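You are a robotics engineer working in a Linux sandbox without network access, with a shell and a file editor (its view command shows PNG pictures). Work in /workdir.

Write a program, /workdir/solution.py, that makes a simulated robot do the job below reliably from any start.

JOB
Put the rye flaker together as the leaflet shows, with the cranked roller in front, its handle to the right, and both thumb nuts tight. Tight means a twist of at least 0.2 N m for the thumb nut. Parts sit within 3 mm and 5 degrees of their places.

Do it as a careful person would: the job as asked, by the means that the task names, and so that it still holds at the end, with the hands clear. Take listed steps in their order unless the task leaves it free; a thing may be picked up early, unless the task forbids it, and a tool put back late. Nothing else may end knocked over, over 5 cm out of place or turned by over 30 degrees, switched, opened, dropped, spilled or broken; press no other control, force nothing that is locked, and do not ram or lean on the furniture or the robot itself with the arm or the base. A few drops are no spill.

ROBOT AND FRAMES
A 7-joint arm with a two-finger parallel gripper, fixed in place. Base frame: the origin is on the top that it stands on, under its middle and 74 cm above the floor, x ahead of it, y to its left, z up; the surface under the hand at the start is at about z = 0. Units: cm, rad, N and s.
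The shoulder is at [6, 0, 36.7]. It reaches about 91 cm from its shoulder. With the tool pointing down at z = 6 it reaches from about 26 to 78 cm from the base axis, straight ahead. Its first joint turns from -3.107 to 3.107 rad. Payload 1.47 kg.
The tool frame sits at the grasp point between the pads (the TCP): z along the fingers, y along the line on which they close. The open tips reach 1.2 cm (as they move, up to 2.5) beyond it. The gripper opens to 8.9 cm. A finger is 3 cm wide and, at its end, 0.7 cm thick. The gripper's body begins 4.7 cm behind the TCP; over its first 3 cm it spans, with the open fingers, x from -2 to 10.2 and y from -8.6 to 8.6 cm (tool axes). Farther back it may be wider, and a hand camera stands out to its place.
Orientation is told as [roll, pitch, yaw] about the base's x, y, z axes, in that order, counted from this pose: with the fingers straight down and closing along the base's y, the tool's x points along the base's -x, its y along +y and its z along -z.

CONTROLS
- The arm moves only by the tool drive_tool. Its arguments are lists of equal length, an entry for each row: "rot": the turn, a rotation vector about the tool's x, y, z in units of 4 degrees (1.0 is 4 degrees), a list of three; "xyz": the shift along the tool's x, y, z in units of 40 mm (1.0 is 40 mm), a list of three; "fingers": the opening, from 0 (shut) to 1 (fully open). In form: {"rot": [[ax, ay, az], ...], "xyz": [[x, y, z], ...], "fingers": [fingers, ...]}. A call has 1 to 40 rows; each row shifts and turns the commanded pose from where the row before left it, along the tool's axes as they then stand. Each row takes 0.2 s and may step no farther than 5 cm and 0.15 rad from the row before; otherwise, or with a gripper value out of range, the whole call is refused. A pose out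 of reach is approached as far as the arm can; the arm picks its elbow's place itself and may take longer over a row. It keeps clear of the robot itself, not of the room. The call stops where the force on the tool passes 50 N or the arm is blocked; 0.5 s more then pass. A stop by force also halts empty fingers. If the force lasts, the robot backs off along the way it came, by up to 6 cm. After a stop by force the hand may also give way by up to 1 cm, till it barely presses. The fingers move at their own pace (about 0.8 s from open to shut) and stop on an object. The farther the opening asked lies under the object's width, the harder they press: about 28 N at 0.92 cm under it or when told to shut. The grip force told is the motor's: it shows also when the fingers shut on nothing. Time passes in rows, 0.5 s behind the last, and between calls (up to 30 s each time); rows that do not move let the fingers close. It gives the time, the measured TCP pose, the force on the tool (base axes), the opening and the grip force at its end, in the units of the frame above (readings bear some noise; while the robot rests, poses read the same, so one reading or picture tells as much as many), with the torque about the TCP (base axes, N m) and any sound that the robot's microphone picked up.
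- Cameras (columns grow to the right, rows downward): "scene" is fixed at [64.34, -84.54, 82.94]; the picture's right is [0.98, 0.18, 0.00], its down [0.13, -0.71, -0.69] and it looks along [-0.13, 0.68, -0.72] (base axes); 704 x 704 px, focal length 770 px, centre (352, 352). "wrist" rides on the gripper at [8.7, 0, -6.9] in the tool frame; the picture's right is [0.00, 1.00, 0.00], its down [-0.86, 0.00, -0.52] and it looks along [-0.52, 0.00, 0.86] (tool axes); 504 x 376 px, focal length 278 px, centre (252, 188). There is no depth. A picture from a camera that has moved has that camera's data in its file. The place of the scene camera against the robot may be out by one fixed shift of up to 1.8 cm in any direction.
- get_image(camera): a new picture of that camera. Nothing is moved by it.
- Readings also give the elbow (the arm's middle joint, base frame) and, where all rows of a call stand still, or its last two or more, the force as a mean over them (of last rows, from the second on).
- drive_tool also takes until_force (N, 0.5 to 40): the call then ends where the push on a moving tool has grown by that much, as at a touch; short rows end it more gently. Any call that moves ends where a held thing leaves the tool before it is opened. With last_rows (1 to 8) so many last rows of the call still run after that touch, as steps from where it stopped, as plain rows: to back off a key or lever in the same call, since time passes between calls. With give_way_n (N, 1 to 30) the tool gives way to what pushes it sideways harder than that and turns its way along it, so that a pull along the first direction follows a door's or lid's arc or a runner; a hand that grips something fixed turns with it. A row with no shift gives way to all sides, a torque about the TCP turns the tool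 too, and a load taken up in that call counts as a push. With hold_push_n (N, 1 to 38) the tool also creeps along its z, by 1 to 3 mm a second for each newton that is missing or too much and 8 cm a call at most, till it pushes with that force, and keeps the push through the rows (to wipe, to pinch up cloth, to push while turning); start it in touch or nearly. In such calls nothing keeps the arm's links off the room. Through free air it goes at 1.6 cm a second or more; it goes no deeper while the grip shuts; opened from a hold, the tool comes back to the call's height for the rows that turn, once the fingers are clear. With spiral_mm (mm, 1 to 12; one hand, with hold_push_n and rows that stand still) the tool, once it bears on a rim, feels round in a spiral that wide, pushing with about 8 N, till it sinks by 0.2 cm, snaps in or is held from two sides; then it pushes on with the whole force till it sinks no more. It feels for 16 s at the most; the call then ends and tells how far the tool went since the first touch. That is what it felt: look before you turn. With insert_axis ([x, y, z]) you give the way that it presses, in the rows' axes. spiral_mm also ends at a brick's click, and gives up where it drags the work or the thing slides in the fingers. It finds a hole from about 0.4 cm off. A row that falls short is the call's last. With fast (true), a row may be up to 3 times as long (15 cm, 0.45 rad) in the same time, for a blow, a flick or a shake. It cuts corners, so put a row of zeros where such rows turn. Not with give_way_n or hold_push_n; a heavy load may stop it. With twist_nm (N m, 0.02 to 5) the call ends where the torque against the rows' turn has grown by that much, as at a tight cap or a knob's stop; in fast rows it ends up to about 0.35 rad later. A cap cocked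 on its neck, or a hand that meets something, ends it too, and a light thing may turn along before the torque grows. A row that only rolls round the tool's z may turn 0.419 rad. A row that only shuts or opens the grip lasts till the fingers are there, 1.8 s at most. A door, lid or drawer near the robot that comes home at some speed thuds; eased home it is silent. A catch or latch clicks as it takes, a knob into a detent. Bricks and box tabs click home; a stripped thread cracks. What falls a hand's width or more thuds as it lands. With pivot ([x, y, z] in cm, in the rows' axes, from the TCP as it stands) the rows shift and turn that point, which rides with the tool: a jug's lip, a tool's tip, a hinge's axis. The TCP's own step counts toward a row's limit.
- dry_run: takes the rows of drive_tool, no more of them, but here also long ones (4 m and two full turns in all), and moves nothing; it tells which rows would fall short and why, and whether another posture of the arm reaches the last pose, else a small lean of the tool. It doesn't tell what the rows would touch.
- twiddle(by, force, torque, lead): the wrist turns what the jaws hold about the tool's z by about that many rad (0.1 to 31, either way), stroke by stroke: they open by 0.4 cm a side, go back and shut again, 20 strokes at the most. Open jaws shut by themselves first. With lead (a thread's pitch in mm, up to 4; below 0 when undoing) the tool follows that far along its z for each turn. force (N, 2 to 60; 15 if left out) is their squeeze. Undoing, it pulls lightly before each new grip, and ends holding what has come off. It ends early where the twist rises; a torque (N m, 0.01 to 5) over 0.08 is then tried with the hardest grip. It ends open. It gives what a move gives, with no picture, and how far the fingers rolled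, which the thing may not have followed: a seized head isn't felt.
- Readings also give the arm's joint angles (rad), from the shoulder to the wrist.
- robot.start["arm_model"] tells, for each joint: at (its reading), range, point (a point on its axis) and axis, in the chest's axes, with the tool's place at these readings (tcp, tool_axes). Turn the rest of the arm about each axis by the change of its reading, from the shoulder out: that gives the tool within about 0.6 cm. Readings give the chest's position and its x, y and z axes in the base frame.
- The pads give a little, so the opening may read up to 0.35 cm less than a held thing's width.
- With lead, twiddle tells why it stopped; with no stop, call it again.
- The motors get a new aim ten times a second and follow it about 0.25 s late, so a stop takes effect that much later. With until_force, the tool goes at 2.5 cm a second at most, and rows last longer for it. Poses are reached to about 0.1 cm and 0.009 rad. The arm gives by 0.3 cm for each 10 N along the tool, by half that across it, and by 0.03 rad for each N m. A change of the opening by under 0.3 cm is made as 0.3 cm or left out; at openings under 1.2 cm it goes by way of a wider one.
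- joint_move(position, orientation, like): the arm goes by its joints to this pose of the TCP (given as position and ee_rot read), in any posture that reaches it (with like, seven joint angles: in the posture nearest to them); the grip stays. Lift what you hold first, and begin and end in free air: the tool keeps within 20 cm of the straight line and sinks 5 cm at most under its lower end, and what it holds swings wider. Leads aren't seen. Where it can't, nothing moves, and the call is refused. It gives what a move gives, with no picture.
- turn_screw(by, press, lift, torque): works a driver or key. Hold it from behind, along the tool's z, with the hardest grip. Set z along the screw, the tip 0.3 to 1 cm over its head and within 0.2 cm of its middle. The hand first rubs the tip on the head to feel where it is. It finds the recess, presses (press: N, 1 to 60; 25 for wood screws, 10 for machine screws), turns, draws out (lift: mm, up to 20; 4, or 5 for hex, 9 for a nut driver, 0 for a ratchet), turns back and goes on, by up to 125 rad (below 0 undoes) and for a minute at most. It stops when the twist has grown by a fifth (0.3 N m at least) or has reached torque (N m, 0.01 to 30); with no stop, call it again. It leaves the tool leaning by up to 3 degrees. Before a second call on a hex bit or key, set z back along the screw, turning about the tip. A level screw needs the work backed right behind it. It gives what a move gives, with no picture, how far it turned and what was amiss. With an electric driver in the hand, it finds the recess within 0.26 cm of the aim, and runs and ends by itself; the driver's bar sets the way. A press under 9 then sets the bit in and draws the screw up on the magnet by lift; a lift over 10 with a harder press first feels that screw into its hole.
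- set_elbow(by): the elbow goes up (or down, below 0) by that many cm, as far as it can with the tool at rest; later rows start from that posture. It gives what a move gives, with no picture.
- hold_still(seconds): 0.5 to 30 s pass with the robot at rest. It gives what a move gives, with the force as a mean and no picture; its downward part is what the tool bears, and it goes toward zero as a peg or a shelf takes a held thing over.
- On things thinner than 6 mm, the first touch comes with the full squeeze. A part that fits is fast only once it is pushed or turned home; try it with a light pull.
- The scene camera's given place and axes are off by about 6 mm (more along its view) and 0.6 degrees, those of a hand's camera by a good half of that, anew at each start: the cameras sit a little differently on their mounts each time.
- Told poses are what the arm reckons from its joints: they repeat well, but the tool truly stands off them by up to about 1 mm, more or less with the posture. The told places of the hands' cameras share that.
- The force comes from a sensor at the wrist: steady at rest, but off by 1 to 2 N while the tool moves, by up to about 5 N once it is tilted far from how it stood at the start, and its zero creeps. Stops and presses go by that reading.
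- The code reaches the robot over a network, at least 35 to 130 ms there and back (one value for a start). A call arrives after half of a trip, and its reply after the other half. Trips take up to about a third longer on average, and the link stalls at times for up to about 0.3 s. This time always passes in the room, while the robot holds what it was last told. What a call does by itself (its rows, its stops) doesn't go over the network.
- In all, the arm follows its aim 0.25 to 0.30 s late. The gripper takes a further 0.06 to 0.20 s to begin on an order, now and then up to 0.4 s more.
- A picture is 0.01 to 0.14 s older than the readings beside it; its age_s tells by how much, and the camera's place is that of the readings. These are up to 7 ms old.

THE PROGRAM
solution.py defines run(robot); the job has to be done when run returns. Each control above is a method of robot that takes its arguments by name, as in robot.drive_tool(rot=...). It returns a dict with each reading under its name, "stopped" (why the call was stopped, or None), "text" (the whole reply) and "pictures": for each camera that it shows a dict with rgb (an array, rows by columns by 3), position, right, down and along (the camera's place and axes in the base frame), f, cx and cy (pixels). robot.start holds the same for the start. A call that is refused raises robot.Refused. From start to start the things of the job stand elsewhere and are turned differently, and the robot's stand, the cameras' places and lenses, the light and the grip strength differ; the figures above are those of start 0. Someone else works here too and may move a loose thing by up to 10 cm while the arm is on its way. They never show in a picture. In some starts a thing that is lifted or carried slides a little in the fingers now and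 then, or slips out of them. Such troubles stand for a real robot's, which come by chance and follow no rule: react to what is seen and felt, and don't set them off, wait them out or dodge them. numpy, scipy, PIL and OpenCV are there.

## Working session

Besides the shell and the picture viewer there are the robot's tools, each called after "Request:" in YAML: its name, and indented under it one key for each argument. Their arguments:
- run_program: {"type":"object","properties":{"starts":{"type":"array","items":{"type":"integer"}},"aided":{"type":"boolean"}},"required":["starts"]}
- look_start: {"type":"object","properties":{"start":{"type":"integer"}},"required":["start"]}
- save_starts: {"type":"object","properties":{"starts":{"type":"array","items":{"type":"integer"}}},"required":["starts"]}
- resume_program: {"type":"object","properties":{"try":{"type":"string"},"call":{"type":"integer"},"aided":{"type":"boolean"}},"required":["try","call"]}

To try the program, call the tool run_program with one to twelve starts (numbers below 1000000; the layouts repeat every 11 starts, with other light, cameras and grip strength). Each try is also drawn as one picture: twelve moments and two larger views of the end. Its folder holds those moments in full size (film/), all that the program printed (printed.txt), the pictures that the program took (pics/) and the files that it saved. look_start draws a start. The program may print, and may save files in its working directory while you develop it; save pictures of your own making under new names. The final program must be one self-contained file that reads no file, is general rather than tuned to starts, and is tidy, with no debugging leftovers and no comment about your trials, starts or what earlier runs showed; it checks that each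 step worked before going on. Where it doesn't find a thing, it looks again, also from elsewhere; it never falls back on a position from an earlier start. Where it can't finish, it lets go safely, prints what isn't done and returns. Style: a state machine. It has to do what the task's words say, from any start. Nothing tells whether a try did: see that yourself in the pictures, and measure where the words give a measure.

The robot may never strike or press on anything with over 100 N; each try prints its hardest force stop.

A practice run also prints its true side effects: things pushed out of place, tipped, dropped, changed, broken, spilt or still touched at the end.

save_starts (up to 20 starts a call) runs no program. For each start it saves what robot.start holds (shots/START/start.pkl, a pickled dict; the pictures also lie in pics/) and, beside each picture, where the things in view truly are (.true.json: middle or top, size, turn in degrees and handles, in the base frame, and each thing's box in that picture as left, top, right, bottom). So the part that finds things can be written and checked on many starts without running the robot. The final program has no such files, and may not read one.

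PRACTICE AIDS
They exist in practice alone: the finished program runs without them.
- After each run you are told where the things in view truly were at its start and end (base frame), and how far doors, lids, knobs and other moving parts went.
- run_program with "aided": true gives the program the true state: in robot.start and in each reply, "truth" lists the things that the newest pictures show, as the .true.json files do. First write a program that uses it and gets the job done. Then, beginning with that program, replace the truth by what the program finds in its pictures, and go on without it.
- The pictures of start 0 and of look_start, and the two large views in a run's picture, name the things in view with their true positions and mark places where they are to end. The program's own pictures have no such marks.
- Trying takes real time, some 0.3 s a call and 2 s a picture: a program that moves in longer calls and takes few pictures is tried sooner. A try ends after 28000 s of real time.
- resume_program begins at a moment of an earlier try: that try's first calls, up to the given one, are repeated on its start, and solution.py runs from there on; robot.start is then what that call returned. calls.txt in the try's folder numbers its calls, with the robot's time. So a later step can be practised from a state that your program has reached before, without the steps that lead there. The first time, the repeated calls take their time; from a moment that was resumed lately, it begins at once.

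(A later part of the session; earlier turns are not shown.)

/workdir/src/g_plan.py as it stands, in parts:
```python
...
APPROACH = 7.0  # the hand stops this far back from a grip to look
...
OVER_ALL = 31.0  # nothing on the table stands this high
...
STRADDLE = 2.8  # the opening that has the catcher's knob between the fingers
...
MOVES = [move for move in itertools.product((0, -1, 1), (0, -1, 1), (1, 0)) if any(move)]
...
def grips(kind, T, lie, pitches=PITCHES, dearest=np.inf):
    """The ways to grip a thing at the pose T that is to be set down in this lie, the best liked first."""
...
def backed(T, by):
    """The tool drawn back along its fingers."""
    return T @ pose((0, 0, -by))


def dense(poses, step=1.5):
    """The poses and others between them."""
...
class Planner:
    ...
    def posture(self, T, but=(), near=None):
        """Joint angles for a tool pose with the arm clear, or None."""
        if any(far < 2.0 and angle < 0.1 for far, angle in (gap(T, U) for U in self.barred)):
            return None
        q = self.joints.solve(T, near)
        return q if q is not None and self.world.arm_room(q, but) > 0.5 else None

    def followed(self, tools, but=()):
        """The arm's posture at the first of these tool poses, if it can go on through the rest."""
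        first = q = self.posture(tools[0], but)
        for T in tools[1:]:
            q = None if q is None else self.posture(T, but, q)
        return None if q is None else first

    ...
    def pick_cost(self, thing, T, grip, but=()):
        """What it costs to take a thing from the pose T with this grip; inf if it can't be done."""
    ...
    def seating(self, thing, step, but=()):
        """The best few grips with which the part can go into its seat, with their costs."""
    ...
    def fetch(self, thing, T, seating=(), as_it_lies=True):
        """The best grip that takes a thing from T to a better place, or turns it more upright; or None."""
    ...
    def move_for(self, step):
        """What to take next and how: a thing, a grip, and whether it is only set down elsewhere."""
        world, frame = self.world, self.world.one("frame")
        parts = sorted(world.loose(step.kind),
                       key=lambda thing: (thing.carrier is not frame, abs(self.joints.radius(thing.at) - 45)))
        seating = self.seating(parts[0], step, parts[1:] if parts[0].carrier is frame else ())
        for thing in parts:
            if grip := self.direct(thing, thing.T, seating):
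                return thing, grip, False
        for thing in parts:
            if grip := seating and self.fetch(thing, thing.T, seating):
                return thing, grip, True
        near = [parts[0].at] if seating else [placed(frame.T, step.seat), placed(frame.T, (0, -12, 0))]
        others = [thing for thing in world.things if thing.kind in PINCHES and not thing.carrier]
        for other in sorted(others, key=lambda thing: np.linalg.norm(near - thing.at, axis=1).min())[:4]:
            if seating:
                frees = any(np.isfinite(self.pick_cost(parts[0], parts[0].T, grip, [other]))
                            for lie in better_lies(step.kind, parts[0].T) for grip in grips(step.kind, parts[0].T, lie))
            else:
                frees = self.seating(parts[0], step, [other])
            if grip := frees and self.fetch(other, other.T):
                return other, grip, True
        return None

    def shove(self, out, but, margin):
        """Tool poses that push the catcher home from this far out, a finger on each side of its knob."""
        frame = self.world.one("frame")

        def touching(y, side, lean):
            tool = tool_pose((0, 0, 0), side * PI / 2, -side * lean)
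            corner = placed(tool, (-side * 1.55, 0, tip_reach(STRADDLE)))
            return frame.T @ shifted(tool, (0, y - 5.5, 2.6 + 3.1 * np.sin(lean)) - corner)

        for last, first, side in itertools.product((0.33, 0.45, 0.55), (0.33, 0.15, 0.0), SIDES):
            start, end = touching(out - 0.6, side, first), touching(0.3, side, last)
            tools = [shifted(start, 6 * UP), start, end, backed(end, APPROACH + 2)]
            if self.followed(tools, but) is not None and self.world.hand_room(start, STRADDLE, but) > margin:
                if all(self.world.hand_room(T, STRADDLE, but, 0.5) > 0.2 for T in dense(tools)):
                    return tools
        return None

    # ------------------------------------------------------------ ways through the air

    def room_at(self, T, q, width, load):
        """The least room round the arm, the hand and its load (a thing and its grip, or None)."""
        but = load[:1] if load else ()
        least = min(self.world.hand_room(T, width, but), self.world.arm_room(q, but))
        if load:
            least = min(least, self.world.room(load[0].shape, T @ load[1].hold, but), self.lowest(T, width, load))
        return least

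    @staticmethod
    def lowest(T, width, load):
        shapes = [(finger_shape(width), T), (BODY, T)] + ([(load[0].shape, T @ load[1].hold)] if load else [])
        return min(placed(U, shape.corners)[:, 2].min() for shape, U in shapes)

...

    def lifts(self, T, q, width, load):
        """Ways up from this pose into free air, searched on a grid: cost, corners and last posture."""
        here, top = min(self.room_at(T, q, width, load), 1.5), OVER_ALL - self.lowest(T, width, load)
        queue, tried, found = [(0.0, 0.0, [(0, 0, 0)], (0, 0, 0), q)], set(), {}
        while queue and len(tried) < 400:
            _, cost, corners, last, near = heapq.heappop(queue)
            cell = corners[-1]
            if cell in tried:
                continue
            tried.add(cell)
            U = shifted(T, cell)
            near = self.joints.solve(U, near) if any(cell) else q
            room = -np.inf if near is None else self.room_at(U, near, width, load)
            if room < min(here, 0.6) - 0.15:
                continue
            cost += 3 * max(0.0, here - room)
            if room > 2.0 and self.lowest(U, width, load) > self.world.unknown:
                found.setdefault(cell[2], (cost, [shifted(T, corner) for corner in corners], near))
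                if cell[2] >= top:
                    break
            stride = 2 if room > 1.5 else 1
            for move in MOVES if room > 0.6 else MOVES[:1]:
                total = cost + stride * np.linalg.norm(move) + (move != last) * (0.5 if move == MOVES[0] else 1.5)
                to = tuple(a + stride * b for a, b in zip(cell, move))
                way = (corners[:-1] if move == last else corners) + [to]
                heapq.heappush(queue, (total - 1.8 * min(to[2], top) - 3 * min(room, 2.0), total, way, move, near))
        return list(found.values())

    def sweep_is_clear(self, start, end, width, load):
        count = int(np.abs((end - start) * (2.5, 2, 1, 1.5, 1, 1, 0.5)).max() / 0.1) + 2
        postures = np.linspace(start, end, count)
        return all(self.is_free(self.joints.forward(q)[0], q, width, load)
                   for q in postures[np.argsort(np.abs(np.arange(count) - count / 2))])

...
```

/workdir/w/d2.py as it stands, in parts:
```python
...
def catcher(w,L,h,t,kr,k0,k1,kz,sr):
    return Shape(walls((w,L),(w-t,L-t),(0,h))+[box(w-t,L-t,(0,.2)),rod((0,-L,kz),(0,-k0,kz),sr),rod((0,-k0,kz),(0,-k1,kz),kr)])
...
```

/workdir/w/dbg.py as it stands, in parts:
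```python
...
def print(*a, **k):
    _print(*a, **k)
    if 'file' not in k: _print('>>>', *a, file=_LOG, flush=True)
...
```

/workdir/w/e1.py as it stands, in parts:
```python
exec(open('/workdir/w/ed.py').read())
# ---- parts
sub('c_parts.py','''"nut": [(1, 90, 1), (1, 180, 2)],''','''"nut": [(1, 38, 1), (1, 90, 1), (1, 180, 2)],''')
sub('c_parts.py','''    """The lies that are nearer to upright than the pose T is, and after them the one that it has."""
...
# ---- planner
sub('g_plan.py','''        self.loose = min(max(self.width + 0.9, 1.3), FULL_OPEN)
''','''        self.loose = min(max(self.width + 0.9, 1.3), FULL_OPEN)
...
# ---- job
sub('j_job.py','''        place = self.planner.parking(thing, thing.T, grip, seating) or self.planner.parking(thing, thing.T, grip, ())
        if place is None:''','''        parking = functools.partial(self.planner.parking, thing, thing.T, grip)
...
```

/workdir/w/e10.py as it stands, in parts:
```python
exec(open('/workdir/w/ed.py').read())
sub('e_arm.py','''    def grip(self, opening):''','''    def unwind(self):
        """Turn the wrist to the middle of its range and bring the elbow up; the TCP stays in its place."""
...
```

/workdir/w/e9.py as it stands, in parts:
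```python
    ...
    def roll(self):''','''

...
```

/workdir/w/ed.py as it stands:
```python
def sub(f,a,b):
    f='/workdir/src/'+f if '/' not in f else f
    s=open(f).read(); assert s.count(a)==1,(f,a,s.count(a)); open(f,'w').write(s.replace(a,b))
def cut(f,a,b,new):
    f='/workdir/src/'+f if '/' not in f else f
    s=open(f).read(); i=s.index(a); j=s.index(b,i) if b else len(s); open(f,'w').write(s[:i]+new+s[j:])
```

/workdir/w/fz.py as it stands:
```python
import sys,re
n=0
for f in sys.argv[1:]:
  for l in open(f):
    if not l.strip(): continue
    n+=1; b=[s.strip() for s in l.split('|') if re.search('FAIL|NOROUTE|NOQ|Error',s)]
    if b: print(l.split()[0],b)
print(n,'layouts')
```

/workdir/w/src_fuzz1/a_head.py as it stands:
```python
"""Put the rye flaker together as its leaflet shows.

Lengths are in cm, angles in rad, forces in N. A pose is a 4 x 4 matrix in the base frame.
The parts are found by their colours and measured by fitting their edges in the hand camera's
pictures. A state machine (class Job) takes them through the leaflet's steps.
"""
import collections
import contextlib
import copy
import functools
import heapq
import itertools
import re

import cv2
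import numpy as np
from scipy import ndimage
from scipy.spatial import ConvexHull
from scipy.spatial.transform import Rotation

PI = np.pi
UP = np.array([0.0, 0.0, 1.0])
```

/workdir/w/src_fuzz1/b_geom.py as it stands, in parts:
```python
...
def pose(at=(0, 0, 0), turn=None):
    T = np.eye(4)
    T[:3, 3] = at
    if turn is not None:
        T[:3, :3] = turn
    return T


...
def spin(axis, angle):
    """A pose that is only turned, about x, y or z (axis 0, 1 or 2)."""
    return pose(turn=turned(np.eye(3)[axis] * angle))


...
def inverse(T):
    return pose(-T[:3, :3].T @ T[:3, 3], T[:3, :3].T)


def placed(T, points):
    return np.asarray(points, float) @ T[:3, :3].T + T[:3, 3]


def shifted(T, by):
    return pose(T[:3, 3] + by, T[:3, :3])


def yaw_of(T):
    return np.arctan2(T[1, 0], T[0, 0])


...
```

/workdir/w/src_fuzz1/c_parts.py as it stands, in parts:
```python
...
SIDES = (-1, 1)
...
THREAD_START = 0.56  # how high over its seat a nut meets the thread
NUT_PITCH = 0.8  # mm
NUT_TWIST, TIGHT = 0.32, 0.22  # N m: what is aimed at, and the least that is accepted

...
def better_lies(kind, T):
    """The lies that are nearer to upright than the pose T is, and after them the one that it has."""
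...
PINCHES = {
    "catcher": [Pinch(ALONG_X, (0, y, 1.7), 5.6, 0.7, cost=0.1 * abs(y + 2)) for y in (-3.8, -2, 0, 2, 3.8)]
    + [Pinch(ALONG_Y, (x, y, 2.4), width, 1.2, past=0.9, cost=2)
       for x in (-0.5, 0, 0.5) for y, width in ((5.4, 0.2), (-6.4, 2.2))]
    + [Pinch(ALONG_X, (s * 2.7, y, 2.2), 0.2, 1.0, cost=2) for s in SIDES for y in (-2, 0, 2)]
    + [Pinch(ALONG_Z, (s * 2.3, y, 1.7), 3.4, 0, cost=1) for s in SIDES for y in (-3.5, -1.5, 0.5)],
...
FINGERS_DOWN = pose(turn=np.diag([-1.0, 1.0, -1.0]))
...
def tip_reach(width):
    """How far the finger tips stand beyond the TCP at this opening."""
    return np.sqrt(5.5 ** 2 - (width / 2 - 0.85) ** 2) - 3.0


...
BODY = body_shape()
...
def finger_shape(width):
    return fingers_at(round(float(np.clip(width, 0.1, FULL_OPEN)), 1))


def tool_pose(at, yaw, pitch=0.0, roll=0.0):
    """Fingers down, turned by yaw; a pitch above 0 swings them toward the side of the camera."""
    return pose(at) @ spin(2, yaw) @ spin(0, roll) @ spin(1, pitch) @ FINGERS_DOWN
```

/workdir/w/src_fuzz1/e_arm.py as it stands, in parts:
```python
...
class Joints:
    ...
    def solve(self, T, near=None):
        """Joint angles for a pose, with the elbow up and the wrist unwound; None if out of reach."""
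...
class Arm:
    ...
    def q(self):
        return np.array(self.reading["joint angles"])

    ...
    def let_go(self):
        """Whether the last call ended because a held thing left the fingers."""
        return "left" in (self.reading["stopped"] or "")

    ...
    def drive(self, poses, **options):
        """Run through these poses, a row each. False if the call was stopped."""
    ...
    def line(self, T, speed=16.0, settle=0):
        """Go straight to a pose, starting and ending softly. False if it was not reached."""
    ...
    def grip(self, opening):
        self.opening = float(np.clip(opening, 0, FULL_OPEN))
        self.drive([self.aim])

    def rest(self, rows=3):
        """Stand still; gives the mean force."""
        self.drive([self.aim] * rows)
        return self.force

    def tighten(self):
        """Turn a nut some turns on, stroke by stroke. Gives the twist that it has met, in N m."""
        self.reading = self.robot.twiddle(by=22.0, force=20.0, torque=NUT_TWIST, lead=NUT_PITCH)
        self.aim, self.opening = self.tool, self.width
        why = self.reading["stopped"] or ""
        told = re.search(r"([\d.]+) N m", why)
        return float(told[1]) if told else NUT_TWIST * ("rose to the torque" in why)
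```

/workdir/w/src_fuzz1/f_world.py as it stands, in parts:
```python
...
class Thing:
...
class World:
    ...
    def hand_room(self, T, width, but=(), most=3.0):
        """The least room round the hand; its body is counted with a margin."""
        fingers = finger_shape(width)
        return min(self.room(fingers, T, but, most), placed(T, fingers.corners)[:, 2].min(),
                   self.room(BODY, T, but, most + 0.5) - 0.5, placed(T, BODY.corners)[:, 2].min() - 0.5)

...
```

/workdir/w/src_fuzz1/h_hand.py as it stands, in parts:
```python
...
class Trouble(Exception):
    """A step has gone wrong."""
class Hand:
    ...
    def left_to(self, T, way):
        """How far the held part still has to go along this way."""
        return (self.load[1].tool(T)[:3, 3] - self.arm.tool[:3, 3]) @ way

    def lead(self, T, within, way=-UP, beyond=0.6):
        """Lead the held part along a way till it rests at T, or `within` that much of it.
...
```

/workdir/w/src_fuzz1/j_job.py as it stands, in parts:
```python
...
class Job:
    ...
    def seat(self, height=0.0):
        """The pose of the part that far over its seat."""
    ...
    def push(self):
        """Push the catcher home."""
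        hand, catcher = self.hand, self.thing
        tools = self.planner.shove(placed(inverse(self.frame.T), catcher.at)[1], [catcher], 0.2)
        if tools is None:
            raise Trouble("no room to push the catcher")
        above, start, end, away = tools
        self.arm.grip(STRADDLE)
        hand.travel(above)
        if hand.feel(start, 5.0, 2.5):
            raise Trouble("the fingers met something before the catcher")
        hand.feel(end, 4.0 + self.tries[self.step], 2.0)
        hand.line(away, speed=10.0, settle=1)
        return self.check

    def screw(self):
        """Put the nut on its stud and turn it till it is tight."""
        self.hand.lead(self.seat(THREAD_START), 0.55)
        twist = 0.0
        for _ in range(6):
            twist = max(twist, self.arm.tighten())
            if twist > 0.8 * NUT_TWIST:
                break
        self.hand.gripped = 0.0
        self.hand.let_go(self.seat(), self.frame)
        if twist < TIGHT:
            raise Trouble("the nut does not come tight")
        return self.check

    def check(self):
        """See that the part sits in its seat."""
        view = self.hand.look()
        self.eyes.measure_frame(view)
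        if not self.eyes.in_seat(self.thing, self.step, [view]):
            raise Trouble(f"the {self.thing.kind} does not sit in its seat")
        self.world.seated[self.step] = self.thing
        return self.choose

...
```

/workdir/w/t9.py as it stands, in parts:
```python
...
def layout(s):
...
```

```bash
cd /workdir && cat > w/e2.py <<'EOF'
exec(open('/workdir/w/ed.py').read())
sub('a_head.py','import re\n','')
sub('c_parts.py','''NUT_TWIST, TIGHT = 0.32, 0.22  # N m: what is aimed at, and the least that is accepted''','''TIGHT, MOST_TWIST = 0.22, 0.32  # N m''')
cut('e_arm.py','    def tighten(self):',None,'''    def roll(self, angle, **options):
        """Turn the tool about its z. False if the call was stopped."""
        count = int(abs(angle) / 0.14) + 1
        return self.drive([self.aim @ spin(2, angle * (k + 1) / count) for k in range(count)], **options)

    def run_down(self):
        """Turn a nut some turns down its thread, stroke by stroke."""
        self.reading = self.robot.twiddle(by=22.0, force=20.0, torque=MOST_TWIST, lead=NUT_PITCH)
        self.aim, self.opening = self.tool, self.width

    def stroke(self, at, opening):
        """Grip a nut anew with the TCP at this place and turn it on. True if it bears a tight twist."""
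        self.roll(-1.5 - self.q[6])
        self.line(tool_pose(at, yaw_of(self.aim @ FINGERS_DOWN)))
        self.grip(0.0)
        self.rest(2)
        self.roll(3.0, twist_nm=TIGHT)
        tight = "torque" in (self.reading["stopped"] or "")
        if tight:
            self.roll(0.4, twist_nm=MOST_TWIST)
        self.grip(opening)
        self.rest(1)
        return tight
''')
cut('j_job.py','    def screw(self):','    def check(self):','''    def screw(self):
        """Put the nut on its stud, run it down, and turn it till it has borne the tight twist twice in a row."""
        hand, arm, tight = self.hand, self.arm, []
        hand.lead(self.seat(THREAD_START), 0.55)
        for _ in range(2):
            if hand.left_to(self.seat(), -UP) > 0.15:
                arm.run_down()
        arm.grip(self.grip.loose + 0.3)
        while tight[-2:] != [True, True] and len(tight) < 12:
            tight.append(arm.stroke(self.seat(0.45 + tip_reach(self.grip.width))[:3, 3], self.grip.loose + 0.3))
        hand.gripped = 0.0
        hand.let_go(self.seat(), self.frame)
        if not all(tight[-2:]):
            raise Trouble("the nut does not come tight")
        return self.check

''')
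# ---- planner: ways up
cut('g_plan.py','    def lifts(self','    def sweep_is_clear','''    def lifts(self, T, q, width, load):
        """Ways up from this pose into free air, searched in small steps: cost, corners and last posture."""
        here, top = min(self.room_at(T, q, width, load), 1.5), OVER_ALL - self.lowest(T, width, load)
        moves = MOVES[:1] + [tuple(np.round(-T[:3, 2], 2))] + MOVES[1:]
        queue, tried, found = [(0.0, 0.0, [(0, 0, 0)], (0, 0, 0), q)], set(), {}
        while queue and len(tried) < 400:
            _, cost, corners, last, near = heapq.heappop(queue)
            cell = tuple(round(2 * x) for x in corners[-1])
            if cell in tried:
                continue
            tried.add(cell)
            U, height = shifted(T, corners[-1]), corners[-1][2]
            near = self.joints.solve(U, near) if any(cell) else q
            room = -np.inf if near is None else self.room_at(U, near, width, load)
            if room < min(here, 0.6) - 0.15:
                continue
            cost += 3 * max(0.0, here - room)
            if room > 2.0 and self.lowest(U, width, load) > self.world.unknown:
                found.setdefault(round(height), (cost, [shifted(T, corner) for corner in corners], near))
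                if height >= top:
                    break
            stride = 2 if room > 1.5 else 1
            for move in moves if room > 0.6 else moves[:2]:
                total = cost + stride * np.linalg.norm(move) + (move != last) * (0.5 if move == MOVES[0] else 1.5)
                to = tuple(a + stride * b for a, b in zip(corners[-1], move))
                way = (corners[:-1] if move == last else corners) + [to]
                heapq.heappush(queue, (total - 1.8 * min(to[2], top) - 3 * min(room, 2.0), total, way, move, near))
        return list(found.values())

''')
# ---- planner: what is in the way
cut('g_plan.py','        near = [parts[0].at] if seating','    def shove(','''        if seating:
            others = self.in_the_way(parts[0].at, lambda away: self.can_take(parts[0], away))
        else:
            others = self.in_the_way(placed(frame.T, (0, -6, 0)), lambda away: self.seating(parts[0], step, away))
        for other in others:
            if grip := self.fetch(other, other.T):
                return other, grip, True
        return None

    def can_take(self, thing, but=()):
        return any(np.isfinite(self.pick_cost(thing, thing.T, grip, but))
                   for lie in better_lies(thing.kind, thing.T) for grip in grips(thing.kind, thing.T, lie))

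    def in_the_way(self, at, works):
        """The fewest loose parts round a place without which something works."""
        loose = [thing for thing in self.world.things if thing.kind in PINCHES and not thing.carrier]
        away = sorted(loose, key=lambda thing: np.linalg.norm(thing.middle - at))[:6]
        if not works(away):
            return []
        for thing in away[::-1]:
            fewer = [other for other in away if other is not thing]
            away = fewer if works(fewer) else away
        return away

    def rescue(self, step):
        """The move of a part that could no longer be taken once this step is done, or None."""
        world, frame = self.world, self.world.one("frame")
        near = [thing for thing in world.things if thing.kind in PINCHES and not thing.carrier
                and thing.kind != step.kind and np.linalg.norm(thing.at - frame.at) < 20]
        world.things.append(Thing(step.kind, frame.T @ pose(step.seat), frame))
        shut_in = [thing for thing in near if not self.can_take(thing)]
        world.things.pop()
        for thing in shut_in:
            if grip := self.fetch(thing, thing.T):
                return thing, grip, True
        return None

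''')
sub('g_plan.py','''        world, frame = self.world, self.world.one("frame")
        parts = sorted(''','''        world, frame = self.world, self.world.one("frame")
        if move := self.rescue(step):
            return move
        parts = sorted(''')
cut('g_plan.py','    def shove(','    # ------------------------------------------------------------ ways through','''    def shove(self, out, but, margin):
        """An opening and tool poses that push the catcher home from this far out; or None.

        A finger is on each side of its knob, or else the back of the shut fingers is on the knob's end.
        """
        frame = self.world.one("frame")

        def astride(y, side, lean):
            tool = tool_pose((0, 0, 0), side * PI / 2, -side * lean)
            corner = placed(tool, (-side * 1.55, 0, tip_reach(STRADDLE)))
            return frame.T @ shifted(tool, (0, y - 5.5, 2.6 + 3.1 * np.sin(lean)) - corner)

        def end_on(y, yaw):
            return frame.T @ tool_pose((0, y - 8.2, 2.9 + tip_reach(0.0)), yaw)

        ways = [(STRADDLE, astride(out - 0.6, side, first), astride(0.3, side, last))
                for last, first, side in itertools.product((0.33, 0.45, 0.55), (0.33, 0.15, 0.0), SIDES)]
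        for opening, start, end in ways + [(0.0, end_on(out - 1.0, yaw), end_on(0.3, yaw)) for yaw in (0, PI)]:
            tools = [shifted(start, 6 * UP), start, end, backed(end, APPROACH + 2)]
            if self.followed(tools, but) is not None and self.world.hand_room(start, opening, but) > margin:
                if all(self.world.hand_room(T, opening, but, 0.5) > 0.2 for T in dense(tools)):
                    return opening, tools
        return None

''')
sub('j_job.py','''        tools = self.planner.shove(placed(inverse(self.frame.T), catcher.at)[1], [catcher], 0.2)
        if tools is None:
            raise Trouble("no room to push the catcher")
        above, start, end, away = tools
        self.arm.grip(STRADDLE)
''','''        way = self.planner.shove(placed(inverse(self.frame.T), catcher.at)[1], [catcher], 0.2)
        if way is None:
            raise Trouble("no room to push the catcher")
        opening, (above, start, end, away) = way
        self.arm.grip(opening)
''')
EOF
python3 w/e2.py; cat > w/t44.py <<'EOF'
exec(open('/workdir/w/t41.py').read())
J,W,P,F=layout(1); W.things=[F]
for y in (0.3,-1,-3,-6):
  for yaw in (0,PI):
    T=F.T@tool_pose((0,y-8.2,2.9+tip_reach(0.)),yaw)
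    print(y,yaw,[round(W.room(s,backed(T,b)),2) for s in (BODY,finger_shape(0)) for b in (0,3,6)])
EOF
python3 w/t44.py; (python3 w/t41.py 3 4 10 17 29 33 36 38 40 42 49 > w/o1.txt 2>&1 & python3 w/t41.py 51 63 77 83 84 87 89 91 95 96 > w/o2.txt 2>&1; wait); python3 w/fz.py w/o1.txt w/o2.txt
```

```text
0.3 0 [np.float64(0.91), np.float64(1.43), np.float64(2.23), np.float64(1.55), np.float64(2.05), np.float64(2.05)]
0.3 3.141592653589793 [np.float64(0.91), np.float64(1.43), np.float64(2.23), np.float64(1.55), np.float64(2.05), np.float64(2.05)]
-1 0 [np.float64(0.91), np.float64(1.43), np.float64(2.23), np.float64(1.59), np.float64(2.2), np.float64(2.2)]
-1 3.141592653589793 [np.float64(0.91), np.float64(1.43), np.float64(2.23), np.float64(1.59), np.float64(2.2), np.float64(2.2)]
-3 0 [np.float64(0.91), np.float64(1.43), np.float64(2.23), np.float64(1.59), np.float64(2.3), np.float64(2.36)]
-3 3.141592653589793 [np.float64(0.91), np.float64(1.43), np.float64(2.23), np.float64(1.59), np.float64(2.3), np.float64(2.36)]
-6 0 [3.0, 3.0, 3.0, np.float64(1.9), 3.0, 3.0]
-6 3.141592653589793 [3.0, 3.0, 3.0, np.float64(1.9), 3.0, 3.0]
3 ['bearing FAIL 4s']
4 ['4 catcher FAIL 3s']
10 ['(park nut p10 w2.6) NOROUTE[False True lifts 12 12] nut p0 w2.6 7s']
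17 ['cranked roller FAIL 0s']
29 ['panel FAIL 3s']
38 ['38 catcher FAIL 5s', 'cranked roller FAIL 0s']
49 ['49 catcher FAIL 3s']
51 ['bearing FAIL 2s']
63 ['cranked roller FAIL 0s']
77 ['NOROUTE[False True lifts 0 10] cran p0 w4.0 2s']
87 ['nut FAIL 4s']
89 ['NOROUTE[False True lifts 11 9] plat p10 w3.9 2s']
91 ['cranked roller FAIL 0s']
21 layouts
```

```bash
cd /workdir && ls && ls src && wc -l src/*.py && cat build.py && cat w/t9.py
```

```text
build.py
pics
runs
shots
solution.py
src
start0
w
a_head.py
b_geom.py
c_parts.py
d_vision.py
e_arm.py
f_world.py
g_plan.py
h_hand.py
i_eyes.py
j_job.py
    21 src/a_head.py
   196 src/b_geom.py
   263 src/c_parts.py
   442 src/d_vision.py
   196 src/e_arm.py
   122 src/f_world.py
   364 src/g_plan.py
   163 src/h_hand.py
   209 src/i_eyes.py
   315 src/j_job.py
  2291 total
import sys,glob
src=''.join(open(f).read() for f in sorted(glob.glob('/workdir/src/[a-z]_*.py')))
for extra in sys.argv[1:]: src+='\n'+open(extra).read()
open('/workdir/solution.py','w').write(src)
compile(src,'solution.py','exec')
exec(open('/workdir/w/L.py').read())
def layout(s):
    sh=load('007_start%d/'%s); tr=truths(sh); J=Joints(start(s)); W=World(J); P=Planner(W)
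    for p in sh:
        if p['tag']!='scene0': W.add_table(View(p))
    W.things=[Thing(k,T) for k,T in tr]; W.square_walls(); F=W.one('frame'); W.unknown=8.5
    for t in W.things:
        if 'roller' in t.kind: t.carrier=W.one('rest')
        if t.kind=='panel': t.carrier=W.one('holder')
    return J,W,P,F
def go(P,now,goal,width,load):
    q=P.joints.solve(now)
    if q is None: q=P.joints.solve(now,P.joints.solve(shifted(now,-3*UP)))
    if q is None: print('NOQ',end=' '); return goal
    r=P.route(now,q,goal,width,load)
    if r is None:
        J=P.joints; b=(J.bearing(goal[:3,3])+J.bearing(now[:3,3]))/2; M=tool_pose(J.shoulder+placed(spin(2,b),(44,0,0)),b+PI)
        r1=P.route(now,q,M,width,load); r2=P.route(M,J.solve(M),goal,width,load)
        print('detour' if r1 and r2 else 'NOROUTE[%s %s lifts %d %d]'%(bool(r1),bool(r2),len(P.lifts(now,q,width,load)),len(P.lifts(goal,J.solve(goal),width,load))),end=' ')
    elif len(r[0])>2 or len(r[2])>2: print('bend%d,%d'%(len(r[0]),len(r[2])),end=' ')
    return goal
def do(P,W,F,step,now):
    t0=time.time()
    for rep in range(4):
        r=P.move_for(step)
        if not r: break
        t,g,park=r; go(P,now,backed(g.tool(t.T),APPROACH),g.opening,None); now=shifted(g.tool(t.T),LIFT*UP); t.carrier=None
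        if not park: break
        print('(park %s p%.0f w%.1f)'%(t.kind[:4],np.degrees(np.arccos(min(1,-now[2,2]))),g.width),end=' ')
        T,c=P.parking(t,t.T,g,P.seating(t,step) if t.kind==step.kind else ()); go(P,now,g.tool(shifted(T,5*UP)),g.width,(t,g)); t.T,t.carrier=T,c; now=shifted(g.tool(T),7*UP)
    if r and not r[2]:
        c,path=P.way_in(t,P.ways_in(t,step),g); go(P,now,g.tool(F.T@path[0]),g.width,(t,g)); now=shifted(g.tool(F.T@path[-1]),7*UP)
        print('%s p%.0f w%.1f %s%.0fs |'%(step.kind[:4],np.degrees(np.arccos(min(1,-now[2,2]))),g.width,'y%.1f,%.1f '%(path[1][1,3],path[2][1,3]) if step.kind=='catcher' else '',time.time()-t0),end=' ',flush=True)
    else: t=W.loose(step.kind)[0]; print('%s FAIL %.0fs |'%(step.kind,time.time()-t0),end=' ',flush=True)
    t.T=F.T@pose(step.seat); t.carrier=F; W.seated[step]=t
    return now
if sys.argv[0].endswith('t9.py'):
  for s in map(int,sys.argv[1:]):
    J,W,P,F=layout(s); print('\n',s,end=' '); now=tool_pose(F.at+30*UP,J.bearing(F.at)+PI)
    for step in STEPS: now=do(P,W,F,step,now)
```

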